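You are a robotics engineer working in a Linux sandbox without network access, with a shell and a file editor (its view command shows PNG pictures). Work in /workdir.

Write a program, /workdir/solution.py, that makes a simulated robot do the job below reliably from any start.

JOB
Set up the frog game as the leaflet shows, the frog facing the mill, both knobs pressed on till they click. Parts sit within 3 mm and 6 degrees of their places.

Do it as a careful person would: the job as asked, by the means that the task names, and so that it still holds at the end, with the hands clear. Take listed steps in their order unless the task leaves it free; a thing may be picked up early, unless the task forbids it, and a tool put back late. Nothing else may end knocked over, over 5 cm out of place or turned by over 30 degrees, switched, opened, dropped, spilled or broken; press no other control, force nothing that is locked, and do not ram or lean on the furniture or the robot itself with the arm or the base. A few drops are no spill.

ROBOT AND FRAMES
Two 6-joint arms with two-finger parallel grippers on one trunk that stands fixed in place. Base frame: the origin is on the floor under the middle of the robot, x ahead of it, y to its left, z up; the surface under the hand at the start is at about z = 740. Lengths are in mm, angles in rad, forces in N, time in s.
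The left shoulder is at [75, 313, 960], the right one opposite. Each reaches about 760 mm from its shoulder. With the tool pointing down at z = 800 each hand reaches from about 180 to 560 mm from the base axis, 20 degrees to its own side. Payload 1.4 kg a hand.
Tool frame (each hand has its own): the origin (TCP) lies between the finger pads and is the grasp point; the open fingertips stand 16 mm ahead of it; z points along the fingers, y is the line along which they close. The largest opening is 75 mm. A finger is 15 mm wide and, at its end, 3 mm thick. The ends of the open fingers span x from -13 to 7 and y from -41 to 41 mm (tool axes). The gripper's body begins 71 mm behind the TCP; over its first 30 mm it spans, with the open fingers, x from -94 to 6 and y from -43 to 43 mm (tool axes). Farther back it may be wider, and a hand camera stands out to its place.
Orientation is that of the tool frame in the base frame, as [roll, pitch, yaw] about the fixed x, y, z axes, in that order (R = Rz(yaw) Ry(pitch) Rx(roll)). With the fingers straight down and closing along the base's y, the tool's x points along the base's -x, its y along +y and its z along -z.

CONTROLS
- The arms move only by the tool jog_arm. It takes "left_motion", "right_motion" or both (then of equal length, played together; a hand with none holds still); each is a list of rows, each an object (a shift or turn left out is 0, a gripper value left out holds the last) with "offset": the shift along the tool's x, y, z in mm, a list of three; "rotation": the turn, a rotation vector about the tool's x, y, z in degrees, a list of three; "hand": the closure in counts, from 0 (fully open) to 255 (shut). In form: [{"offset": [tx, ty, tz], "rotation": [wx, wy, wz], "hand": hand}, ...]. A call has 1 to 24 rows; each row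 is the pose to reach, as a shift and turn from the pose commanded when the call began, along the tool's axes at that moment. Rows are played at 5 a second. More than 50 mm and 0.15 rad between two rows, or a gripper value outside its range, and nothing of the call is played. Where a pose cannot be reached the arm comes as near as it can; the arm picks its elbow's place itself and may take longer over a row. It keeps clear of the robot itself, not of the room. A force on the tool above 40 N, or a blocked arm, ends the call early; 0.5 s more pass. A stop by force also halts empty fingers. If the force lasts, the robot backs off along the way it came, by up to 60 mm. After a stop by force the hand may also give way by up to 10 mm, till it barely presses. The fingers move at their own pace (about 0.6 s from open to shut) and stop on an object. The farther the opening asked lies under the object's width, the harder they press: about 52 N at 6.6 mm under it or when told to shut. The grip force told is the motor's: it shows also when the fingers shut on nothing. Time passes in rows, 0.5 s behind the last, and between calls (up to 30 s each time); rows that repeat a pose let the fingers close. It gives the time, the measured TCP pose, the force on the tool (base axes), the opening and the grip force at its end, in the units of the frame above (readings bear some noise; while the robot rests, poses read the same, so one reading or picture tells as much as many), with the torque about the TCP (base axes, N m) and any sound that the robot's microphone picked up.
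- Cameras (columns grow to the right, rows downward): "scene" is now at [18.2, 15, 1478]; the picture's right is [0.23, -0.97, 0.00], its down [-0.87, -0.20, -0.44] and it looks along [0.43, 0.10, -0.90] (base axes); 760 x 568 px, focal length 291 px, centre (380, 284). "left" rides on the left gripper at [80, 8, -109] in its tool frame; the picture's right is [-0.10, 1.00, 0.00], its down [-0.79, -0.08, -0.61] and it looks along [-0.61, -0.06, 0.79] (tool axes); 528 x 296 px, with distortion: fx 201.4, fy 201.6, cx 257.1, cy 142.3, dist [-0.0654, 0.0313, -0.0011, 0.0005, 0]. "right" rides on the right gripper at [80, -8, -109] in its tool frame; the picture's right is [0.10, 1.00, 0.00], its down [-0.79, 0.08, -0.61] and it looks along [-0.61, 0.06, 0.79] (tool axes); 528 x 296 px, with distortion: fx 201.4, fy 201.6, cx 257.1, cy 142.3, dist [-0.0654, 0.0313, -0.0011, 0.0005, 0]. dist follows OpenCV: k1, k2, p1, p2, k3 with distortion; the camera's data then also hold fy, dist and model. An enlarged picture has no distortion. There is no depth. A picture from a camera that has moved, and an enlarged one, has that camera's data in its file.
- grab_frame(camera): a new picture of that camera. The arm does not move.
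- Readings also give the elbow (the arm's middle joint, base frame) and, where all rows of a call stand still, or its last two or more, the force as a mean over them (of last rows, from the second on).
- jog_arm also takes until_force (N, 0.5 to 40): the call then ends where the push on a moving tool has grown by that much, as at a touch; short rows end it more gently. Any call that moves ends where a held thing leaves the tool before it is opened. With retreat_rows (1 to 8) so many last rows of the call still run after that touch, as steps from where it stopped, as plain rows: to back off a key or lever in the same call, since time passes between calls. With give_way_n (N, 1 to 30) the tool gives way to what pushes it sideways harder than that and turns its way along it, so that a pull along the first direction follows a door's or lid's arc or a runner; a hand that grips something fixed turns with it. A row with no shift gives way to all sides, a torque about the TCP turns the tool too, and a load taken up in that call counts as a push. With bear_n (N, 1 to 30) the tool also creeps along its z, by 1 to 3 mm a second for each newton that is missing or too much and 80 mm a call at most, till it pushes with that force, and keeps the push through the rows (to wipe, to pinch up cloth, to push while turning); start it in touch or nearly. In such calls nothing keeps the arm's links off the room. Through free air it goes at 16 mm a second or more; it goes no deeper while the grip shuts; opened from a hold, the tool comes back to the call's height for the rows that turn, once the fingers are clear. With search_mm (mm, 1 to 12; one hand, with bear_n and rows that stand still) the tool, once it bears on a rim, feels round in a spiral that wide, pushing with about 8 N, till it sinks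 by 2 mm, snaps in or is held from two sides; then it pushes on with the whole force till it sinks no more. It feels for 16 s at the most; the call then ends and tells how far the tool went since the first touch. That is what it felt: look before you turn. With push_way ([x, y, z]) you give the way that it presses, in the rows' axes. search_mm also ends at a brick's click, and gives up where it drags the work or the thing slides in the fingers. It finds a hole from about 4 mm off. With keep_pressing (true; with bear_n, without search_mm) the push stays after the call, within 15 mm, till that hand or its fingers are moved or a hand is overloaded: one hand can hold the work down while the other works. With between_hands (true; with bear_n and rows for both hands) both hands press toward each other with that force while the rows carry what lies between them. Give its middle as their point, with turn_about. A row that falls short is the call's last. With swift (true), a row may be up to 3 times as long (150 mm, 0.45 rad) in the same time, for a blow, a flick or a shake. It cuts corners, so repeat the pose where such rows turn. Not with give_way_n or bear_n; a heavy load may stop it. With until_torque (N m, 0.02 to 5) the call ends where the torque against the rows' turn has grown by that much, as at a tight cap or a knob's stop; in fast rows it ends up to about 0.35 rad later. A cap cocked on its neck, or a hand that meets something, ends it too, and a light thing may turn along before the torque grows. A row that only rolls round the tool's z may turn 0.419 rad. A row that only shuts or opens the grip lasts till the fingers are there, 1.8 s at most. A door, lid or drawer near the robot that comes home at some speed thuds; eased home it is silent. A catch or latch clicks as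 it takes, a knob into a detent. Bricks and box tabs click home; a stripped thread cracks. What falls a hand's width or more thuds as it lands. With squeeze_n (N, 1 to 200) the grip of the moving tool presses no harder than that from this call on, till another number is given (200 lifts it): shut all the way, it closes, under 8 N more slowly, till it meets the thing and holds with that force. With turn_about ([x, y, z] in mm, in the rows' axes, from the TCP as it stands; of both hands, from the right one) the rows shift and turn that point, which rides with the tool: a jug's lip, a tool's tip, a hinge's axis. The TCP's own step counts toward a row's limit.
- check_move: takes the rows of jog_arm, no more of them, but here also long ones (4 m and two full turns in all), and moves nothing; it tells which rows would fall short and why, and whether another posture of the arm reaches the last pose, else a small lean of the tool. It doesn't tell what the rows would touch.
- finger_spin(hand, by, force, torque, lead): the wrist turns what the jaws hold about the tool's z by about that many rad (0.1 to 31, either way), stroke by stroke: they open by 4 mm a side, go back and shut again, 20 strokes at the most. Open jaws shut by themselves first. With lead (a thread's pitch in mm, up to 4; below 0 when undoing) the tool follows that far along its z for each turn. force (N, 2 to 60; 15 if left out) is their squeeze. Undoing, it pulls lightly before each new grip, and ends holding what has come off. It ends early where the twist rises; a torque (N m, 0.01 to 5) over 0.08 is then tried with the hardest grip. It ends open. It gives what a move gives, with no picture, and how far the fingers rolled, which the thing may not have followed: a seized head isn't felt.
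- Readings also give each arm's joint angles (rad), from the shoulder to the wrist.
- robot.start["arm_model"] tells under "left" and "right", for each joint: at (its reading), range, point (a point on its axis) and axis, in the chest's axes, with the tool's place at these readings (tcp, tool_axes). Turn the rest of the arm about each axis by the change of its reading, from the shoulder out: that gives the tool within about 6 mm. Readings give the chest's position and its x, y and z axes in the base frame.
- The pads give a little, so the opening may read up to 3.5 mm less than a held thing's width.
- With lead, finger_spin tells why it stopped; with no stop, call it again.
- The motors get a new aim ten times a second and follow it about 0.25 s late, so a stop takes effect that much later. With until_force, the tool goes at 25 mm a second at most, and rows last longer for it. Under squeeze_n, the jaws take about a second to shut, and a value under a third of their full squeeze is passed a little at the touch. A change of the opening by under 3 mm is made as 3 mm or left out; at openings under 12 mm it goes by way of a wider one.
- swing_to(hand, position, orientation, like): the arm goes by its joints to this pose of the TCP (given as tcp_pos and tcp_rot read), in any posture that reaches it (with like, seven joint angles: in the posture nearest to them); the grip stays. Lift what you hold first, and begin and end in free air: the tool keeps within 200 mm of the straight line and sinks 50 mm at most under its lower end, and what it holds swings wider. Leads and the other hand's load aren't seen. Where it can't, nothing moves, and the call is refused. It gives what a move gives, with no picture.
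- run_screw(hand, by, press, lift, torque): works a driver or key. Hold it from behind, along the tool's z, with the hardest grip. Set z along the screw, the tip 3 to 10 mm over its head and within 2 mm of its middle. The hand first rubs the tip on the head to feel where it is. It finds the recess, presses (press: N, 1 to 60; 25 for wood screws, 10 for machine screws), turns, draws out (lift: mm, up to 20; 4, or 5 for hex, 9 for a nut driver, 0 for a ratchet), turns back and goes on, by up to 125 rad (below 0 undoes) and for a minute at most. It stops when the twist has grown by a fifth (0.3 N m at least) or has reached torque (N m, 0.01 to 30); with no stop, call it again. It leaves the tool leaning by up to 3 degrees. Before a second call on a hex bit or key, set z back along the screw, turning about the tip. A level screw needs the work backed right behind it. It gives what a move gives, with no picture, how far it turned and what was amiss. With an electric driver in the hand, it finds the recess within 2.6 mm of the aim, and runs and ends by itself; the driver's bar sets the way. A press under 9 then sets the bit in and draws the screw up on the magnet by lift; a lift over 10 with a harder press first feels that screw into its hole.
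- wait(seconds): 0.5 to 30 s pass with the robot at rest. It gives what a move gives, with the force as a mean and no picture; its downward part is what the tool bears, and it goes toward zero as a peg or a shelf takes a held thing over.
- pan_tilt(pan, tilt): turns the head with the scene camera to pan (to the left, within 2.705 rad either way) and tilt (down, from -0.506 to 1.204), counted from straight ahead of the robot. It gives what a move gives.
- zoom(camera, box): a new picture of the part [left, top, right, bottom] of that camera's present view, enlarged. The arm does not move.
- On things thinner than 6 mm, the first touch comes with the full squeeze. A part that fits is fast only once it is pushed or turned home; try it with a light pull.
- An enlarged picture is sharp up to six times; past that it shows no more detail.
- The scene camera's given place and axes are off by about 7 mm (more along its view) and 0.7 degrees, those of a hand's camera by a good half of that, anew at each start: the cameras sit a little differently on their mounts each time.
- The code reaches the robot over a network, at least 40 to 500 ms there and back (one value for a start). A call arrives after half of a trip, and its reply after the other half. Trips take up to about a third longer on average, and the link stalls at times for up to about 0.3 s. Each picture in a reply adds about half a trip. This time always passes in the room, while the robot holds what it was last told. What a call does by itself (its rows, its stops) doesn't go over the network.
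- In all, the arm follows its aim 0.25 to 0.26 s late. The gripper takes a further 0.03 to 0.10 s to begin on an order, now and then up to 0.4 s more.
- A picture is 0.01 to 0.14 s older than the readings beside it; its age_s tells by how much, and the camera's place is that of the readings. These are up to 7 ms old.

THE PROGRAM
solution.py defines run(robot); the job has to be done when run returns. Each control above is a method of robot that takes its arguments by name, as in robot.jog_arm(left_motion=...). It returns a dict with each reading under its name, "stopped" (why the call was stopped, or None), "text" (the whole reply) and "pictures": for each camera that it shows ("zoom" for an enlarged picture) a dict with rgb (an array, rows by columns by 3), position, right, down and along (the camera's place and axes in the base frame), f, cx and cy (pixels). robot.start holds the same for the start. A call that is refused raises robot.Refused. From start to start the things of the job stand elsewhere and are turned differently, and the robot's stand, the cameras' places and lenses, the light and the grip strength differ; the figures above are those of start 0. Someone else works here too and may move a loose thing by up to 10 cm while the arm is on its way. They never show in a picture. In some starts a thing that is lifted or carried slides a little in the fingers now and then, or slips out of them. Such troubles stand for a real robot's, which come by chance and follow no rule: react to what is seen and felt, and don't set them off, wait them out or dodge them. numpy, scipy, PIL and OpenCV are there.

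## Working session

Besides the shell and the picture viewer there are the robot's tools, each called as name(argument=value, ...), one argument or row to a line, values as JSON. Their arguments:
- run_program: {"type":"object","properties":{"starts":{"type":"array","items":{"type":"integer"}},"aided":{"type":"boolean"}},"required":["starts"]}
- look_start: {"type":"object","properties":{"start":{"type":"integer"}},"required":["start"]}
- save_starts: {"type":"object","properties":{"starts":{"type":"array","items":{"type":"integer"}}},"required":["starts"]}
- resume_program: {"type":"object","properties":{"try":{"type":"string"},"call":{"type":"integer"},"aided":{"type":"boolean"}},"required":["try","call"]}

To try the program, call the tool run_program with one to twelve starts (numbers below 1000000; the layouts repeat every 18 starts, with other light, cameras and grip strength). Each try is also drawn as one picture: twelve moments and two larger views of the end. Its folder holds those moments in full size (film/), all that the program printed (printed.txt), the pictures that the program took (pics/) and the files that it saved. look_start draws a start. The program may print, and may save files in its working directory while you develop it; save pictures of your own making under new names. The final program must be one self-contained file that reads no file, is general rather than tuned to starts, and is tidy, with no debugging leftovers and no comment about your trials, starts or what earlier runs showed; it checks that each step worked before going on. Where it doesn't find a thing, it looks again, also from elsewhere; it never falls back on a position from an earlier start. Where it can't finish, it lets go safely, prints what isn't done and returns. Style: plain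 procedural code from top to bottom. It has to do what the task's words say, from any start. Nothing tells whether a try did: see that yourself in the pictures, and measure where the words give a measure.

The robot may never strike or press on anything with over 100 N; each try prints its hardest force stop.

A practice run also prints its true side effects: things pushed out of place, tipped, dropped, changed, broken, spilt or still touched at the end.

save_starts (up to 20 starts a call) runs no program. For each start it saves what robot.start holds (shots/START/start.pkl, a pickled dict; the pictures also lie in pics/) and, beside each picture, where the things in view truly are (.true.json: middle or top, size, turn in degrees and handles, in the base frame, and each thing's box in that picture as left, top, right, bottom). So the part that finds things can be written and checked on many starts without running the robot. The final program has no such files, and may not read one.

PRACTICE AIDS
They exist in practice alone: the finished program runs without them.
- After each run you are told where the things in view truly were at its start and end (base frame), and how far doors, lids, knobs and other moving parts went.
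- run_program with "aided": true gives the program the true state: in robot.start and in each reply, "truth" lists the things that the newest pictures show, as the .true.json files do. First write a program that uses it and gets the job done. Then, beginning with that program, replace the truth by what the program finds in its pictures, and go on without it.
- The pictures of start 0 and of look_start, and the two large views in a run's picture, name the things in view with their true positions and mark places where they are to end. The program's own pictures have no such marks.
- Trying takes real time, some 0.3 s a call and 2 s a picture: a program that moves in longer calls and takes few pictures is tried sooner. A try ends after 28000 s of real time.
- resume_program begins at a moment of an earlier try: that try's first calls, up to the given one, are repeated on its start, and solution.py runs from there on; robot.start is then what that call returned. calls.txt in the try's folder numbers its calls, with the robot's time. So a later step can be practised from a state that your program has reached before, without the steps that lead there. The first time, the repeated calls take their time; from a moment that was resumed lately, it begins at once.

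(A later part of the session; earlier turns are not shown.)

```bash
cd /workdir; cat src/a_geo.py src/b_parts.py src/c_vis.py
```

```text
import cv2
import numpy as np
from scipy.spatial import ConvexHull
from scipy.spatial.transform import Rotation

# ---------------------------------------------------------------- poses (4 x 4, mm)

X, Y, Z = np.eye(3)


def pose(position=(0, 0, 0), rotation=None):
    result = np.eye(4)
    result[:3, 3] = position
    if rotation is not None:
        result[:3, :3] = rotation
    return result


def turn(vector):
    return cv2.Rodrigues(np.array(vector, float))[0]


def turn_vector(rotation):
    return Rotation.from_matrix(rotation[:3, :3]).as_rotvec()


def rot_x(angle):
    return turn((angle, 0, 0))


def rot_y(angle):
    return turn((0, angle, 0))


def rot_z(angle):
    return turn((0, 0, angle))


def inverse(frame):
    return pose(-frame[:3, :3].T @ frame[:3, 3], frame[:3, :3].T)


def apply(frame, points):
    return np.asarray(points, float) @ frame[:3, :3].T + frame[:3, 3]


def motion(twist, pivot):
    """The rigid motion that turns by twist[3:] about the pivot and shifts by twist[:3]."""
    rotation = turn(twist[3:])
    return pose(pivot + np.asarray(twist[:3]) - rotation @ pivot, rotation)


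def shifted(frame, shift):
    return pose(shift) @ frame


def unit(vector):
    return vector / (np.linalg.norm(vector, axis=-1, keepdims=True) + 1e-12)


def heading(frame):
    return np.arctan2(frame[1, 0], frame[0, 0])


def wrapped(angle, period=2 * np.pi):
    return (angle + period / 2) % period - period / 2


# ---------------------------------------------------------------- solids: unions of convex pieces

def box(xs, ys, zs):
    return np.array([(x, y, z) for x in xs for y in ys for z in zs], float)


def prism(outline, axis, ends):
    """A convex outline drawn out along the axis (0, 1 or 2)."""
    return np.vstack([np.insert(np.array(outline, float), axis, end, axis=1) for end in ends])


def lathe(profile, axis=2, sides=24):
    """A convex body of revolution from (radius, height) pairs."""
    angles = (np.arange(sides) + 0.5) * 2 * np.pi / sides
    ring = np.c_[np.cos(angles), np.sin(angles)]
    return np.vstack([prism(ring * radius, axis, [height]) for radius, height in profile])


def ellipsoid(centre, radii, pitch=0.0, sides=14):
    latitudes = np.linspace(-1.35, 1.35, sides // 2)
    ball = lathe(np.c_[np.cos(latitudes), np.sin(latitudes)], sides=sides) * (1 + 3 / sides ** 2)
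    return apply(pose(centre, rot_y(pitch)), ball * radii)


def mirrored(piece, axis=1):
    return [piece, piece * np.where(np.arange(3) == axis, -1, 1)]


def face_planes(hull):
    _, first = np.unique(np.round(hull.equations * [50, 50, 50, 5]) + 0.0, axis=0, return_index=True)
    return hull.equations[first]


def depth_in(shape, points):
    """How far each point lies inside the solid; below zero, about how far outside."""
    planes = shape["planes"]
    outside = np.maximum.reduceat(points @ planes[:, :3].T + planes[:, 3], shape["starts"], axis=1)
    return -outside.min(axis=1)


def solid(pieces, spacing=2.0, colour="dark", smooth=False):
    """Planes for hiding and touching, edge samples for fitting, and skin samples for colour and clearance."""
    hulls = [ConvexHull(piece) for piece in pieces]
    planes = [face_planes(hull) for hull in hulls]
    corners = np.vstack([hull.points[hull.vertices] for hull in hulls])
    shape = {"planes": np.vstack(planes), "starts": np.cumsum([0] + [len(p) for p in planes[:-1]]),
             "pieces": [hull.points[hull.vertices] for hull in hulls], "corners": corners,
             "middle": (corners.min(0) + corners.max(0)) / 2, "colour": colour, "smooth": smooth}
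    shape["half"] = np.ptp(corners, axis=0) / 2
    shape["radius"] = np.linalg.norm(corners - shape["middle"], axis=1).max()
    edges, skin = [], []
    dice = np.random.default_rng(0)
    for hull in hulls:
        for i, (triangle, neighbours) in enumerate(zip(hull.simplices, hull.neighbors)):
            normal, ends = hull.equations[i, :3], hull.points[triangle]
            area = np.linalg.norm(np.cross(ends[1] - ends[0], ends[2] - ends[0])) / 2
            for weights in dice.dirichlet([1, 1, 1], int(area / (2.5 * spacing) ** 2 + dice.random())):
                skin.append(np.r_[weights @ ends, normal])
            for k, j in enumerate(neighbours):
                other = hull.equations[j, :3]
                if j > i and normal @ other < 0.9995:
                    a, b = np.delete(ends, k, axis=0)
                    count = max(1, int(round(np.linalg.norm(b - a) / spacing)))
                    edges += [np.r_[a + (b - a) * (n + 0.5) / count, unit(b - a), normal, other] for n in range(count)]
    edges, skin = np.array(edges), np.array(skin)
    point, one, two = edges[:, :3], edges[:, 6:9], edges[:, 9:]
    facing = np.sum(one * two, axis=1, keepdims=True)
    seam = np.zeros(len(edges), bool)
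    for a, b in ((one, two), (two, one)):
        seam |= depth_in(shape, point + 0.2 * a + 0.1 * unit(facing * a - b)) > 0
    shape["edges"] = edges[~seam]
    shape["skin"] = skin[depth_in(shape, skin[:, :3] + 0.2 * skin[:, 3:]) < 0]
    return shape


def hidden(points, eye, bodies, shrink=0.12):
    """Which points the bodies, a list of (shape, pose), hide from the eye."""
    result = np.zeros(len(points), bool)
    rays = points - eye
    lengths = np.sum(rays * rays, axis=1)
    for shape, frame in bodies:
        middle = apply(frame, shape["middle"]) - eye
        nearest = np.clip(rays @ middle / lengths, 0, 1)[:, None] * rays
        near = np.flatnonzero(~result & (np.linalg.norm(nearest - middle, axis=1) < shape["radius"] + 3))
        if len(near):
            planes = shape["planes"]
            room = -(planes[:, :3] @ apply(inverse(frame), eye) + planes[:, 3] + shrink)
            rate = rays[near] @ frame[:3, :3] @ planes[:, :3].T
            rate[np.abs(rate) < 1e-9] = 1e-9
            crossing = room / rate
            enter = np.maximum.reduceat(np.where(rate < 0, crossing, 0), shape["starts"], axis=1)
            leave = np.minimum.reduceat(np.where(rate > 0, crossing, 1), shape["starts"], axis=1)
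            result[near] = (np.maximum(enter, 0) < np.minimum(leave, 1)).any(axis=1)
    return result


# ---------------------------------------------------------------- the game's parts

TABLE = 740.0
BOARD_HEIGHT = 34.0
BOARD_HALF = (122.0, 162.0)
POST_X, POST_Y, FROG_X, MILL_X, HOLE_X, HOLE_Y = 102.0, 142.0, 44.0, -58.0, -40.0, 86.0


def board_shape():
    """The board, its origin in the middle of its top, x toward its back. Its edges are the rims of that top."""
    shape = solid([box((-BOARD_HALF[0], BOARD_HALF[0]), (-BOARD_HALF[1], BOARD_HALF[1]), (-BOARD_HEIGHT, 0))], 6)
    square = np.array([(1, 1), (-1, 1), (-1, -1), (1, -1)])
    angles = np.arange(24) * np.pi / 12
    rims = [(square * BOARD_HALF)[::-1], square * (26.7, 22.7) + (FROG_X, 0), square * (22.7, 32.7) + (MILL_X, 0)]
    rims += [square * 12.6 + corner * (POST_X, POST_Y) for corner in square]
    rims += [square * (9.7, 6.7) + (HOLE_X, y + leg) for y in (-HOLE_Y, HOLE_Y) for leg in (-26, 26)]
    rims += [np.c_[np.cos(angles), np.sin(angles)] * radius + (x, y)
             for x, radius in ((45, 19.2), (HOLE_X, 17.2)) for y in (-HOLE_Y, HOLE_Y)]
    edges = []
    for rim in rims:
        for a, b in zip(rim, np.roll(rim, -1, axis=0)):
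            length, along = np.linalg.norm(b - a), unit(b - a)
            count = max(1, int(length / (6 if length > 100 else 2.5)))
            edges += [np.r_[a + (b - a) * (n + 0.5) / count, 0, along, 0, Z, -along[1], along[0], 0] for n in range(count)]
    shape.update(edges=np.array(edges), rim=True, colour="pale")
    return shape


def resting_poses(shapes, twins, weight_at):
    """The poses in which a part can rest on the level z = 0, the upright one first."""
    hull = ConvexHull(np.vstack([shape["corners"] for shape in shapes]))
    rests = [pose((0, 0, -hull.min_bound[2]))]
    for plane in face_planes(hull):
        if not any(rest[2, :3] @ twin[:3, :3] @ plane[:3] < -0.95 for rest in rests for twin in twins):
            rest = pose((0, 0, -plane[3]), Rotation.align_vectors([-Z], [plane[:3]])[0].as_matrix())
            corners, weight = apply(rest, hull.points), apply(rest, weight_at)
            stand = ConvexHull(corners[corners[:, 2] < 0.5, :2], qhull_options="QJ").equations
            if (stand[:, :2] @ weight[:2] + stand[:, 2]).max() < -0.1 * weight[2]:
                rests.append(rest)
    return rests


def kind_of(shapes, places, grips, turns=1, foot=None, hull=None, twins=None):
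    """A kind of part.

    places: where its origin belongs, in the board's frame. grips: (point, closing line, width, dislike).
    turns or twins: the turns that leave it unchanged. foot: half the size of what goes into the board.
    """
    twins = twins or [pose(rotation=rot_z(2 * np.pi * k / turns)) for k in range(turns)]
    hull = hull or shapes[0]
    return {"shapes": shapes, "hull": hull, "colour": shapes[0]["colour"], "twins": twins, "foot": foot,
            "places": [pose(place) for place in places], "grips": grips,
            "points": np.vstack([hull["edges"][:, :3], hull["skin"][:, :3]]),
            "rests": resting_poses(shapes, twins, hull["skin"][:, :3].mean(axis=0))}


def frog_kind():
    ring = lathe([(3.7, 0)], sides=8)
    hip, knee, ankle = ring + (-10.3, 14.3, 32), ring + (-15.4, 17.9, 21), ring + (-17.5, 16.9, 11)
    trunk = [ellipsoid((2.8, 0, 27.4), (24.7, 19.8, 16.7), 0.37, 16), ellipsoid((-11.9, 0, 53), (14.7, 18.9, 6.5), 0.54, 16),
             ellipsoid((-17.7, 0, 35.4), (17.6, 19.2, 4.7), 0.06, 16)]
    pairs = [ellipsoid((-8.2, 11.1, 58.5), (5.5, 5.5, 5.5), sides=10), ellipsoid((13.7, 16.5, 18.5), (13.2, 6.4, 9.2), sides=12),
             ellipsoid((-20.9, 16.2, 12.7), (5.9, 5.6, 2.7), sides=10), np.vstack([hip, knee]), np.vstack([knee, ankle])]
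    base = box((-26, 26), (-22, 22), (0, 11))
    shapes = [solid(trunk + [piece for pair in pairs for piece in mirrored(pair)], 2, "green", True), solid([base], 1.5),
              solid([ellipsoid((-15.9, 0, 43.6), (11, 15.4, 8.3), sides=12)], 2, "red", True)]
    outline = [(26, 11), (26, 34), (-6, 65), (-25, 62), (-35, 35), (-26, 11)]
    grips = [((0, 0, 31), Y, 39, 0), ((-8, 0, 38), Y, 39, 0.6), ((-12, 0, 50), Y, 38, 3), ((0, 0, 8), X, 52, 5)]
    return kind_of(shapes, [(FROG_X, 0, -10)], grips, foot=(26, 22), hull=solid([base, prism(outline, 1, (-20, 20))], 3))


def mill_kind():
    stem = prism([(-10.9, 12), (10.9, 12), (9.5, 31), (-9.5, 31)], 1, (24, 30))
    prong = prism([(3.7, 31), (9.5, 31), (8.4, 46), (6.1, 46), (3.7, 41.6)], 1, (24, 30))
    pieces = [box((-22, 22), (-32, 32), (0, 12))] + mirrored(stem) + [p for half in mirrored(prong, 0) for p in mirrored(half)]
    shapes = [solid(pieces, 1.5, "red"), solid([box((-15, 15), (-21, 21), (12, 12.2))], 1.5)]
    grips = [((0, 0, 28), Y, 60, 0), ((0, 0, 36), Y, 60, 0.4), ((0, 27, 30), Y, 6, 1.5), ((0, 27, 32), X, 19, 2.5),
             ((0, 0, 13), X, 44, 2)]
    return kind_of(shapes, [(MILL_X, 0, -10)], grips, 2, (22, 32))


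def wheel_kind():
    plates = [box((-17.2, 17.2), (-21, 21), (-1.7, 1.7)) @ rot_y(angle) for angle in (np.pi / 4, -np.pi / 4)]
    axle = lathe([(2.5, -33), (2.5, 33)], 1, 12)
    twins = [pose(rotation=rot_z(flip) @ rot_y(k * np.pi / 2)) for flip in (0, np.pi) for k in range(4)]
    grips = [((0, 0, 6), X, 27, 0), ((0, 0, 8), Y, 42, 3)]
    return kind_of([solid(plates, 1.5, "yellow"), solid([axle], 1.5, "dark", True)], [(MILL_X, 0, 23.5)], grips, twins=twins,
                   hull=solid([box((-13.4, 13.4), (-21, 21), (-13.4, 13.4)), axle], 2))


def bridge_kind():
    angles = np.linspace(0, np.pi, 17)
    arch = [prism([(r * np.cos(a), 22 + r * np.sin(a)) for r in (20, 32) for a in ends], 0, (-9, 9))
            for ends in zip(angles, angles[1:])]
    grips = [((0, 0, 47), X, 18, 0), ((0, 15, 43), X, 18, 0.4), ((0, 0, 24), Y, 64, 2), ((0, 26, 21), Y, 12, 3),
             ((0, 0, 31), Y, 64, 5)]
    return kind_of([solid(arch + mirrored(box((-9, 9), (20, 32), (0, 22))), 2, "blue")],
                   [(HOLE_X, y, -10) for y in (HOLE_Y, -HOLE_Y)], grips, 2, (9, 32))


def post_kind(height, x):
    bar = np.vstack([box((3.5, 12), (3.5, 12), (0, height - 2.2)), box((4.9, 12), (4.9, 12), [height])])
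    core = box((-6.1, 6.1), (-6.1, 6.1), (0, height))
    pegs = [lathe([(4, height), (4, height + 7.5), (3.2, height + 9)], sides=16)] if x > 0 else []
    shapes = [solid([core] + [p for half in mirrored(bar, 0) for p in mirrored(half)], 2, "brown")]
    shapes += [solid([peg], 1, "pale", True) for peg in pegs]
    grips = [((0, 0, z), Y, 24, abs(z - 42) / 60) for z in np.arange(height - 8, 30, -12.0)] + [((0, 0, height / 4), Y, 24, 2)]
    return kind_of(shapes, [(x, y, -20) for y in (-POST_Y, POST_Y)], grips, 4, (12, 12),
                   solid([box((-12, 12), (-12, 12), (0, height))] + pegs, 3))


def back_panel_kind():
    """Its writing is on the side toward -x."""
    top = [(y, 94 - 16 * (y / 135) ** 2) for y in np.linspace(-135, 135, 13)]
    grips = [((0, y, z), X, 6, (y / 70) ** 2 + (75 - z) / 30) for y in (-105, -80, -55, -30, 0, 30, 55, 80, 105) for z in (72, 58)]
    return kind_of([solid([prism([(-135, 0), (135, 0)] + top, 0, (-3, 3))], 3, "green")], [(POST_X, 0, 0)], grips)


def side_panel_kind():
    outline = [(-95, 0), (95, 0), (95, 78), (77, 78), (-95, 38)]
    grips = [((x, 0, 46 + 0.23 * x), Y, 6, ((x - 10) / 60) ** 2) for x in (-60, -40, -20, 0, 20, 40)]
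    return kind_of([solid([prism(outline, 1, (-3, 3))], 3, "green")], [(0, y, 0) for y in (-POST_Y, POST_Y)], grips)


def knob_kind():
    pieces = [lathe([(12, 0), (12, 15.4)]), lathe([(12.5, 15.4), (13.6, 19.4), (12.3, 23.3), (8.9, 29)])]
    grips = [((0, 0, 18), Y, 27, 0), ((0, 0, 24), Y, 27, 2)]
    return kind_of([solid(pieces, 1.5, "red")], [(POST_X, y, 80) for y in (POST_Y, -POST_Y)], grips, 24,
                   hull=solid([lathe([(12, 0), (13.6, 19), (9, 29)], sides=12)], 3))


BOARD = board_shape()
RACK = solid([box((x - 12, x + 12), (-78, 78), (0, 27)) for x in (-60, 60)], 4)
KINDS = {"frog": frog_kind(), "mill": mill_kind(), "wheel": wheel_kind(), "bridge": bridge_kind(),
         "tall post": post_kind(100, POST_X), "short post": post_kind(58, -POST_X),
         "back panel": back_panel_kind(), "side panel": side_panel_kind(), "knob": knob_kind()}
# ---------------------------------------------------------------- pictures and fitting

def view_of(picture, gains=1.0):
    axes = np.column_stack([picture["right"], picture["down"], picture["along"]])
    left, _, right = np.linalg.svd(axes)
    rgb = cv2.GaussianBlur(np.asarray(picture["rgb"], np.float32) * np.float32(gains / 255), (0, 0), 0.7)
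    return {"rgb": rgb, "pose": pose(picture["position"], left @ right), "f": picture["f"],
            "centre": np.array([picture["cx"], picture["cy"]]) - 0.5, "size": np.array(rgb.shape[1::-1]), "maps": {}}


def project(view, points):
    local = (np.asarray(points, float) - view["pose"][:3, 3]) @ view["pose"][:3, :3]
    depth = np.maximum(local[..., 2:], 1.0)
    return view["centre"] + view["f"] * local[..., :2] / depth, local[..., 2]


def in_picture(view, points, margin=3):
    pixels, depth = project(view, points)
    return (depth > 15) & (pixels > margin).all(axis=-1) & (pixels < view["size"] - 1 - margin).all(axis=-1)


def on_level(view, pixels, height):
    """Where the rays through these pixels meet a level plane."""
    flat = (np.asarray(pixels, float) - view["centre"]) / view["f"]
    rays = np.concatenate([flat, np.ones(flat.shape[:-1] + (1,))], axis=-1) @ view["pose"][:3, :3].T
    eye = view["pose"][:3, 3]
    return eye + rays * (height - eye[2]) / np.minimum(rays[..., 2:], -1e-3)


def sample(image, pixels):
    grid = np.asarray(pixels, np.float32).reshape(-1, pixels.shape[-2], 2)
    values = cv2.remap(image, grid, None, cv2.INTER_LINEAR, borderMode=cv2.BORDER_REPLICATE)
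    return values.reshape(pixels.shape[:-1] + image.shape[2:])


def ramp(value, low, high):
    return np.clip((value - low) / (high - low), 0, 1)


def likeness(view, colour):
    """How much each pixel looks like a colour, from 0 to 1."""
    if colour not in view["maps"]:
        r, g, b = np.moveaxis(view["rgb"], 2, 0)
        top = np.maximum(np.maximum(r, g), b) + 0.04
        if colour == "red":
            value = ramp((r - np.maximum(g, b)) / top, 0.25, 0.5) * ramp(np.abs(g - b) / top, 0.24, 0.14)
        elif colour == "green":
            value = ramp((g - np.maximum(r, b)) / top, 0.06, 0.2)
        elif colour == "blue":
            value = ramp((b - r) / top, 0.25, 0.5) * ramp((b - g) / top, 0.08, 0.2)
        elif colour == "yellow":
            value = ramp((g - b) / top, 0.33, 0.52) * ramp(g / (r + 0.02), 0.62, 0.74) * ramp((r - g) / top, -0.1, -0.02)
        elif colour == "brown":
            value = ramp((r - b) / top, 0.25, 0.45) * ramp((r - g) / top, 0.1, 0.2) * ramp((g - b) / top, 0.03, 0.12)
        elif colour == "pale":
            value = ramp((r - b) / top, 0.03, 0.13) * ramp(r, 0.3, 0.75)
        else:
            value = ramp(top, 0.42, 0.16)
        view["maps"][colour] = value.astype(np.float32)
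    return view["maps"][colour]


def silhouette(view, bodies, corner=(0, 0), size=None):
    """The pixels that the bodies cover, in a window of the picture or in all of it."""
    mask = np.zeros((view["size"] if size is None else size)[::-1], np.uint8)
    for shape, frame in bodies:
        for piece in shape["pieces"]:
            pixels, depth = project(view, apply(frame, piece))
            if (depth > 15).sum() > 2:
                outline = np.clip(pixels[depth > 15] - corner, -5000, 5000)
                cv2.fillConvexPoly(mask, cv2.convexHull((outline * 16).astype(np.int32)), 1, shift=4)
    return mask


def seen_edges(view, bodies, index, others, most=400):
    """One body's visible edge samples: points, outward normals in the picture, and whether each is on the outline."""
    shape, frame = bodies[index]
    edges, eye = shape["edges"], view["pose"][:3, 3]
    sight = unit(apply(inverse(frame), eye) - edges[:, :3])
    one, two = np.sum(edges[:, 6:9] * sight, axis=1), np.sum(edges[:, 9:] * sight, axis=1)
    sharp = np.sum(edges[:, 6:9] * edges[:, 9:], axis=1) < (-1 if shape["smooth"] else 0.75)
    outline = one * two < 0
    if "rim" in shape:
        keep, outline = one > 0.05, np.ones(len(edges), bool)
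    else:
        keep = outline | (sharp & (np.minimum(one, two) > 0.08))
    points = apply(frame, edges[:, :3])
    keep = np.flatnonzero(keep & in_picture(view, points))
    keep = keep[::1 + len(keep) // (2 * most)]
    points, edges, outline = points[keep], edges[keep], outline[keep]
    pixels, depth = project(view, points)
    along = project(view, points + 0.1 * edges[:, 3:6] @ frame[:3, :3].T)[0] - pixels
    normals = unit(along[:, ::-1] * [1, -1])
    outward = edges[:, 9:] if "rim" in shape else edges[:, 6:9] + edges[:, 9:]
    normals *= np.sign(np.sum(normals * (project(view, points + 0.1 * outward @ frame[:3, :3].T)[0] - pixels), axis=1))[:, None]
    keep = np.linalg.norm(along, axis=1) * depth / view["f"] > 0.025
    keep &= ~hidden(points, eye, others, shrink=-0.7)
    keep &= ~hidden(points, eye, [body for body in bodies if "rim" not in body[0]])
    if "rim" not in shape:
        beyond = points + (normals @ view["pose"][:3, :2].T) * 0.8
        outline &= ~hidden(beyond + unit(beyond - eye) * 300, eye, [(shape, frame)])
    keep = np.flatnonzero(keep)
    keep = keep[np.linspace(0, len(keep) - 1, min(most, len(keep))).astype(int)]
    return points[keep], normals[keep], outline[keep]


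def pixel_rates(view, points, pivot):
    """How the points' pixels change with a twist about the pivot: (points, 2, 6)."""
    axes = view["pose"][:3, :3]
    local = (points - view["pose"][:3, 3]) @ axes
    shift = view["f"] / local[:, 2, None, None] * (axes.T[None, :2] - local[:, :2, None] / local[:, 2, None, None] * axes[:, 2])
    return np.concatenate([shift, np.cross((points - pivot)[:, None], shift)], axis=2)


def slope_maps(view, colour, blur):
    """Per pixel at this blur: the slope of the colour's likeness, and how edges run (twice their normal's angle)."""
    key = (colour, blur)
    if key not in view["maps"]:
        if "runs" not in view["maps"]:
            level = view["rgb"].mean(axis=2) + 0.12
            dx, dy = (cv2.Sobel(view["rgb"], -1, *order, scale=1 / 8) / level[..., None] for order in ((1, 0), (0, 1)))
            runs = np.dstack([np.sum(dx * dx - dy * dy, axis=2), np.sum(2 * dx * dy, axis=2)])
            view["maps"]["runs"] = runs / (np.linalg.norm(runs, axis=2, keepdims=True) + 0.006)
        soft = cv2.GaussianBlur(likeness(view, colour), (0, 0), blur)
        slope = np.dstack([cv2.Sobel(soft, -1, *order, scale=-2.5 * blur / 8) for order in ((1, 0), (0, 1))])
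        view["maps"][key] = np.dstack([slope, cv2.GaussianBlur(view["maps"]["runs"], (0, 0), blur) * (0.3 + 0.12 * blur)])
    return view["maps"][key]


def rough_fit(views, bodies, spread, pivot):
    """Annealed random search for the twist that lays the bodies' edges on the pictures' edges."""
    dice = np.random.default_rng(1)
    terms = []
    for view, others in views:
        for index, (shape, _) in enumerate(bodies):
            points, normals, outline = seen_edges(view, bodies, index, others, 160)
            if len(points) > 3:
                doubled = np.c_[normals[:, 0] ** 2 - normals[:, 1] ** 2, 2 * normals[:, 0] * normals[:, 1]]
                terms.append((view, shape["colour"], points, np.c_[normals * outline[:, None], doubled].astype(np.float32)))
    if not terms:
        return np.zeros(6)
    reach = max(np.sqrt(np.mean(np.sum((pixel_rates(t[0], t[2], pivot) @ spread) ** 2, axis=(1, 2)))) for t in terms)
    blurs = [b for b in (12.0, 8.0, 5.0, 3.0, 2.0) if b < reach / 2.2] + [1.3]
    trials = dice.normal(size=(1500, 6)) * dice.uniform(0.2, 1.3, (1500, 1))
    for blur in blurs:
        for step in (1.0, 0.45):
            twists = trials @ spread.T
            rotations = Rotation.from_rotvec(twists[:, 3:]).as_matrix()
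            score = 0
            for view, colour, points, directions in terms:
                moved = (points - pivot) @ rotations.transpose(0, 2, 1) + (pivot + twists[:, None, :3])
                values = sample(slope_maps(view, colour, blur), project(view, moved)[0])
                score = score + np.einsum("tpk,pk->t", values, directions)
            score = score / sum(len(t[2]) for t in terms) - 0.004 * np.sum(trials ** 2, axis=1)
            best = trials[np.argsort(-score)[:25]]
            # New trials scatter widely in the directions that hardly move the pixels.
            rates = np.vstack([(pixel_rates(t[0], t[2], pivot) @ spread).reshape(-1, 6) for t in terms])
            scatter = np.linalg.cholesky(np.linalg.inv(rates.T @ rates / len(rates) / (0.5 * step * blur) ** 2 + 4 * np.eye(6)))
            trials = np.vstack([best, np.repeat(best, 16, axis=0) + dice.normal(size=(400, 6)) @ scatter.T])
    return spread @ best[0]


def edge_offsets(view, shape, pixels, normals, outline, reach):
    """Along each normal, the three strongest edges: their offsets in pixels and their strengths."""
    steps = np.arange(-reach - 1, reach + 1.01, 0.5)
    line = pixels[:, None] + steps[:, None] * normals[:, None]
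    along = (normals[:, ::-1] * [1, -1])[:, None]
    colours = sum(sample(view["rgb"], line + k * along) for k in (-1.5, 0, 1.5)) / 3
    change = colours[:, 2:] - colours[:, :-2]
    size = np.linalg.norm(change, axis=2)
    contrast = size / (colours[:, 1:-1].mean(axis=2) + 0.12)
    strength = contrast ** 2 / (contrast ** 2 + 0.06 ** 2)
    like = likeness(view, shape["colour"])
    fall = sample(like, line - 2 * normals[:, None]) - sample(like, line + 2 * normals[:, None])
    strength *= np.where(outline[:, None], np.clip(0.45 + 1.2 * fall[:, 1:-1], 0.05, 1), 0.7)
    before, here, after = size[:, :-2], size[:, 1:-1], size[:, 2:]
    strength = strength[:, 1:-1] * ((here > before) & (here >= after))
    offsets = steps[2:-2] + 0.25 * np.clip((before - after) / np.minimum(before + after - 2 * here, -1e-9), -1, 1)
    order = np.argsort(-strength, axis=1)[:, :3]
    return np.take_along_axis(offsets, order, 1), np.take_along_axis(strength, order, 1)


def fit(views, bodies, spread, pivot, rough=True):
    """Moves the bodies together till their edges lie on those of the views, a list of (view, bodies in the way).

    spread (6 x 6) turns unit noise into the twists about the pivot that are to be expected.
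    Returns the motion, the share of edge samples that found their edge, and the twist's covariance.
    """
    twist = rough_fit(views, bodies, spread, pivot) if rough else np.zeros(6)
    prior = np.linalg.inv(spread @ spread.T)
    share, knowledge = 0.0, prior
    for reach, widths in ((5, (2.5, 1.8, 1.3)), (3, (1.2, 0.9, 0.7)), (3, (0.7, 0.6, 0.6))):
        moved = [(shape, motion(twist, pivot) @ frame) for shape, frame in bodies]
        rates, offsets, strengths, weights = [], [], [], []
        for view, others in views:
            for index, (shape, _) in enumerate(moved):
                points, normals, outline = seen_edges(view, moved, index, others)
                if len(points):
                    found = edge_offsets(view, shape, project(view, points)[0], normals, outline, reach)
                    rates.append(np.einsum("pk,pkj->pj", normals, pixel_rates(view, points, pivot + twist[:3])))
                    offsets.append(found[0])
                    strengths.append(found[1])
                    weights.append(np.full(len(points), min(1.0, 60 / len(points))))
        if sum(map(len, rates)) < 12:
            return np.eye(4), 0.0, np.linalg.inv(prior)
        rates, offsets, strengths, weights = map(np.concatenate, (rates, offsets, strengths, weights))
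        change = np.zeros(6)
        for width in np.repeat(widths, 2):
            misses = offsets - (rates @ change)[:, None]
            belief = strengths * np.exp(-0.5 * (misses / width) ** 2)
            belief /= belief.sum(axis=1, keepdims=True) + 0.12
            weight = weights / min(width, 1.0) ** 2
            knowledge = prior + rates.T @ (rates * (weight * belief.sum(axis=1))[:, None])
            change = np.linalg.solve(knowledge, rates.T @ (weight * np.sum(belief * offsets, axis=1)) - prior @ twist)
        twist = np.r_[twist[:3] + change[:3], turn_vector(turn(change[3:]) @ turn(twist[3:]))]
        misses = offsets - (rates @ change)[:, None]
        share = np.mean(np.max(np.minimum(2.5 * strengths, 1) * np.exp(-0.5 * (misses / 0.9) ** 2), axis=1))
    return motion(twist, pivot), share, np.linalg.inv(knowledge)


def spread_of(shift, degrees, frame=None):
    """Expected shifts and turns along a frame's axes (those of the base if there is none)."""
    axes = np.eye(3) if frame is None else frame[:3, :3]
    return np.kron(np.eye(2), axes) * np.r_[np.ones(3) * shift, np.ones(3) * np.radians(degrees)]
```

```bash
cd /workdir; cat src/d_kin.py src/e_arm.py
```

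```text
# ---------------------------------------------------------------- the arms' geometry

SIDES = {"left": 1.0, "right": -1.0}
UPPER_ARM, FOREARM, FOREARM_BEND = 264.0, np.hypot(245, 60), np.arctan2(60, 245)
WRIST_LINK, TOOL_LENGTH, TOOL_OFFSET = 74.0, 166.3, 44.0
JOINT_LOW = np.array([-2.58, -1.535, 0.035, -1.535, -1.535, -2.059])
JOINT_HIGH = np.array([2.58, 2.059, 3.054, 1.535, 1.535, 2.059])
LEVEL_TOOL = np.array([[0, 0, 1.0], [0, 1, 0], [-1, 0, 0]])
# An arm's errors: 6 joint offsets, the flex of 4 joints under gravity, and twists of its foot and of its camera's mount.
ERROR_MEAN = np.r_[np.zeros(6), -0.001, -0.003, -0.004, -0.018, 0, 0, 0, 0, -0.016, 0, np.zeros(6)]
ERROR_SIZE = np.r_[0.008, 0.012, 0.016, 0.035, 0.02, 0.016, 0.0015, 0.002, 0.0025, 0.009,
                   12, 7, 4, 0.005, 0.006, 0.012, 2.5, 2.5, 2.5, 0.007, 0.007, 0.007]


def shoulder(hand):
    return np.array([60.0, 300.0 * SIDES[hand], 960.0])


def joints_for(hand, tool, offsets=0.0):
    """Joint angles for one tool pose or many, and the slack to the nearest limit of reach or joint (about mm)."""
    x, y, z = np.moveaxis(tool[..., :3, 3] - TOOL_LENGTH * tool[..., :3, 2] - TOOL_OFFSET * tool[..., :3, 0] - shoulder(hand), -1, 0)
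    pan = np.arctan2(y, x)
    ahead = np.cos(pan) * tool[..., 0, 2] + np.sin(pan) * tool[..., 1, 2]
    across = np.cos(pan)[..., None] * tool[..., 1, :3] - np.sin(pan)[..., None] * tool[..., 0, :3]
    pitch = np.arctan2(-tool[..., 2, 2], ahead)
    out, up = np.hypot(x, y) - 20 - WRIST_LINK * np.cos(pitch), z + WRIST_LINK * np.sin(pitch)
    span = np.hypot(out, up)
    bend = np.arccos(np.clip((span ** 2 - UPPER_ARM ** 2 - FOREARM ** 2) / (2 * UPPER_ARM * FOREARM), -1, 1))
    lift = np.arctan2(out, up) - np.arctan2(FOREARM * np.sin(bend), UPPER_ARM + FOREARM * np.cos(bend))
    elbow = bend + FOREARM_BEND
    joints = np.stack([pan, lift, elbow, pitch + np.pi / 2 - lift - elbow, np.arcsin(np.clip(across[..., 2], -1, 1)),
                       np.arctan2(across[..., 0], across[..., 1])], axis=-1) - offsets
    return joints, np.minimum(UPPER_ARM + FOREARM - span, 150 * np.minimum(joints - JOINT_LOW, JOINT_HIGH - joints).min(axis=-1))


def arm_chain(hand, joints):
    """The places of the shoulder, elbow, and both wrist joints, and the tool's pose."""
    pan, lift, elbow, pitch, yaw, roll = joints
    slopes = np.array([np.pi / 2, lift, lift + elbow - FOREARM_BEND, lift + elbow + pitch])
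    links = np.c_[np.sin(slopes) * np.cos(pan), np.sin(slopes) * np.sin(pan), np.cos(slopes)]
    points = shoulder(hand) + np.cumsum(links * np.array([[20], [UPPER_ARM], [FOREARM], [WRIST_LINK]]), axis=0)
    axes = rot_z(pan) @ rot_y(slopes[3] - np.pi / 2) @ rot_z(yaw) @ rot_x(roll) @ LEVEL_TOOL
    return points, pose(points[3] + TOOL_LENGTH * axes[:, 2] + TOOL_OFFSET * axes[:, 0], axes)


def joint_rates(hand, joints):
    """The tool's twist for each joint's turn (6 x 6)."""
    points, tool = arm_chain(hand, joints)
    across = rot_z(joints[0])[:, 1]
    axes = np.array([Z, across, across, across, np.cross(unit(points[3] - points[2]), across), tool[:3, 2]])
    on_axes = np.vstack([shoulder(hand), points, points[3]])
    return np.vstack([np.cross(axes, tool[:3, 3] - on_axes).T, axes.T])


def gravity_torques(hand, joints):
    """The torque (N m) that holds the arm's weight at the four joints from the shoulder to the wrist."""
    points, tool = arm_chain(hand, joints)
    middles = np.vstack([(points[:3] + points[1:]) / 2, points[3] + 45 * tool[:3, 2]])
    weights = 0.00981 * np.array([1.4, 1.0, 0.45, 1.1])
    across = np.array([-np.sin(joints[0]), np.cos(joints[0]), 0])
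    axes = np.array([across, across, across, np.cross(unit(points[3] - points[2]), across)])
    levers = np.array([weights[k:] @ (middles[k:] - points[k]) for k in range(4)])
    return axes[:, 0] * levers[:, 1] - axes[:, 1] * levers[:, 0]


def joint_errors(errors, torques):
    return errors[:6] + np.r_[0, errors[6:10] * torques, 0]


def erring_tool(hand, joints, errors, torques):
    """Where the tool truly is at these joint readings, given the arm's errors."""
    return motion(errors[10:16], shoulder(hand)) @ arm_chain(hand, joints + joint_errors(errors, torques))[1]


def twist_between(start, end):
    """The twist about the start's origin that takes one pose to the other."""
    return np.r_[end[:3, 3] - start[:3, 3], turn_vector(end[:3, :3] @ start[:3, :3].T)]


def upright_tool(position, yaw, lean):
    """The tool with its closing line level, heading along yaw, its fingers leaning forward from straight down."""
    return pose(position, rot_z(yaw) @ rot_y(-lean) @ np.diag([-1.0, 1.0, -1.0]))


def finger_shape(side, spacing):
    """A finger in the tool's axes with the jaws shut; each cut is (z, back x, inner y, outer y)."""
    cuts = [(16, -3.5, 0, 2.6), (-10, -27, 0.9, 7.4), (-36, -50, 1.8, 16.5), (-55, -90, 2.5, 23.5), (-70, -92, 3, 24)]
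    slices = [box((back, 7), (side * inner, side * outer), [z]) for z, back, inner, outer in cuts]
    return solid([np.vstack(pair) for pair in zip(slices, slices[1:])], spacing)


def outer_points(shape):
    return np.vstack([shape["corners"], shape["edges"][:, :3], shape["skin"][:, :3]])


FINGERS = {side: finger_shape(side, 1.5) for side in (1, -1)}
FINGER_POINTS = {side: outer_points(finger_shape(side, 5)) for side in (1, -1)}
HAND_BODY = solid([box((-96, 8), (-45, 45), (-94, -68)), lathe([(32, -94), (32, -200)], sides=8) + (-TOOL_OFFSET, 0, 0),
                   box((-94, -70), (-16, 16), (-114, -94))], 9)
HAND_CAMERAS = {hand: solid([box((-20, 80), (4 * side, 12 * side), (-130, -120)),
                             apply(pose((88, 8 * side, -121), rot_y(-0.66)), box((-12, 12), (-13, 13), (-12, 12)))], 5)
                for hand, side in SIDES.items()}
BODY_POINTS = {hand: np.vstack([outer_points(HAND_BODY), outer_points(HAND_CAMERAS[hand])]) for hand in SIDES}
LINKS = [solid([lathe([(radius, -30), (radius, length + 30)], sides=8)], 20)
         for radius, length in ((55, UPPER_ARM), (62, FOREARM), (42, WRIST_LINK))]
ROBOT_PLATE = (solid([box((-200, 160), (-420, 420), (TABLE, 900))], 50), np.eye(4))
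LENS = np.array([80.0, 0.0, -109.0])
PAD = np.array([-2.0, 0.0, 4.0])
WIDEST = 75.0


def fingers_at(tool, opening):
    return [(shape, tool @ pose((0, side * opening / 2, 0))) for side, shape in FINGERS.items()]


def hand_points(hand, opening):
    return np.vstack([BODY_POINTS[hand]] + [points + side * opening / 2 * Y for side, points in FINGER_POINTS.items()])


def links_at(hand, joints):
    points = arm_chain(hand, joints)[0]
    across = rot_z(joints[0])[:, 1]
    return [(link, pose(a, np.column_stack([np.cross(across, unit(b - a)), across, unit(b - a)])))
            for link, a, b in zip(LINKS, points, points[1:])]

# ---------------------------------------------------------------- moving the arms

STIFFNESS = np.array([200.0, 200.0, 200.0, 12.0, 12.0, 12.0])  # of the joints, N m / rad
WORLD = {}
ARMS = {hand: {"errors": ERROR_MEAN, "doubt": np.diag(ERROR_SIZE ** 2), "sightings": [], "sag": np.zeros(6),
               "part": None, "hold": None} for hand in SIDES}


class Setback(Exception):
    """A step did not work; the text says why."""


def take_readings(reply):
    for hand, arm in ARMS.items():
        if hand + "_tcp_pos" in reply:
            arm["read"] = pose(reply[hand + "_tcp_pos"], Rotation.from_euler("xyz", reply[hand + "_tcp_rot"]).as_matrix())
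            arm["joints"] = joints_for(hand, arm["read"])[0]
            arm["opening"], arm["force"] = reply[hand + "_grip_width"], np.array(reply[hand + "_wrist_force"])
    return reply


def tool_at(hand, joints=None):
    """The tool's true pose at these joint readings, or at the present ones."""
    joints = ARMS[hand]["joints"] if joints is None else joints
    return erring_tool(hand, joints, ARMS[hand]["errors"], gravity_torques(hand, joints))


def reach(hand, tool):
    """Joint readings that put the tool roughly at this true pose, and their slack."""
    return joints_for(hand, ARMS[hand]["from foot"] @ tool, ARMS[hand]["errors"][:6])


def joints_at(hand, tool):
    """Joint readings that put the tool at this true pose."""
    rough = joints = reach(hand, tool)[0]
    for _ in range(2):
        joints = rough - np.r_[0, ARMS[hand]["errors"][6:10] * gravity_torques(hand, joints), 0]
    return joints


def yielding(hand, joints, force):
    """How far the joints' aims have to lie beyond the joints for the tool to push with this force."""
    return joint_rates(hand, joints)[:3].T @ np.asarray(force, float) / 1000 / STIFFNESS


def hold_still(hand):
    """Names the arm's aim outright, since rows only count from the last aim."""
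    arm = ARMS[hand]
    arm["aim"] = arm["read"]
    try:
        take_readings(WORLD["robot"].swing_to(hand=hand, position=arm["aim"][:3, 3].tolist(),
                                              orientation=Rotation.from_matrix(arm["aim"][:3, :3]).as_euler("xyz").tolist()))
    except WORLD["robot"].Refused:
        pass


def paced(hand, way, step):
    """Joint aims along a way from the arm's present aim, so close that the tool moves a step at most between two."""
    corners = np.array([joints_for(hand, ARMS[hand]["aim"])[0]] + list(way))
    fine = np.vstack([corners[:1]] + [np.linspace(a, b, 2 + int(np.abs(b - a).max() / 0.05))[1:] for a, b in zip(corners, corners[1:])])
    tools = [arm_chain(hand, joints)[1] for joints in fine]
    twists = np.array([twist_between(a, b) for a, b in zip(tools, tools[1:])])
    lengths = np.maximum(np.linalg.norm(twists[:, :3], axis=1) / step, np.linalg.norm(twists[:, 3:], axis=1) / min(0.125, step / 220))
    marks = np.r_[0, np.cumsum(lengths + 1e-6)]
    stops = np.linspace(0, marks[-1], int(np.ceil(marks[-1])) + 1)[1:]
    return list(np.column_stack([np.interp(stops, marks, column) for column in fine.T]))


def play(aims, opening=None):
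    """Plays lists of joint aims, one for each hand named, as rows; a stop is a setback."""
    count = max(len(rows) for rows in aims.values())
    for first in range(0, count, 24):
        motions = {}
        for hand, rows in aims.items():
            tools = [arm_chain(hand, rows[min(k, len(rows) - 1)])[1] for k in range(first, min(count, first + 24))]
            steps = [inverse(ARMS[hand]["aim"]) @ tool for tool in tools]
            grip = {} if opening is None else {"hand": int(np.clip((WIDEST - opening) / 0.294, 0, 255))}
            motions[hand + "_motion"] = [{"offset": step[:3, 3].tolist(), "rotation": np.degrees(turn_vector(step)).tolist(), **grip}
                                         for step in steps]
            ARMS[hand]["aim"] = tools[-1]
        reply = take_readings(WORLD["robot"].jog_arm(**motions))
        if reply["stopped"]:
            for hand in aims:
                hold_still(hand)
            raise Setback("the arm stopped: %s" % reply["stopped"])


def straight(hand, tools, start=None):
    """The joint aims that take the tool in straight lines through these true poses."""
    way = []
    for a, b in zip([tool_at(hand) if start is None else start] + tools, tools):
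        twist = twist_between(a, b)
        count = 1 + int(max(np.linalg.norm(twist[:3]) / 12, np.linalg.norm(twist[3:]) / 0.1))
        way += [joints_at(hand, motion(twist * k / count, a[:3, 3]) @ a) + ARMS[hand]["sag"] for k in range(1, count + 1)]
    return way


def move(hand, tools, step=14.0, opening=None):
    play({hand: paced(hand, straight(hand, tools), step)}, opening)


def settle(hand, tool, within=1.2):
    """Makes up for the arm's sag till the tool rests this near a true pose; returns how near it got."""
    arm, wanted = ARMS[hand], joints_at(hand, tool)
    for tries in range(4):
        twist = twist_between(tool_at(hand), tool)
        miss = max(np.linalg.norm(twist[:3]), 100 * np.linalg.norm(twist[3:]))
        if miss < within or tries == 3:
            return miss
        aim = joints_for(hand, arm["aim"])[0] + (0.9 if miss > 3 else 0.6) * (wanted - arm["joints"])
        arm["sag"] = np.clip(aim - wanted, -0.08, 0.08)
        play({hand: paced(hand, [wanted + arm["sag"]], 8)})


def set_fingers(hand, opening):
    play({hand: [joints_for(hand, ARMS[hand]["aim"])[0]] * 2}, opening)
```

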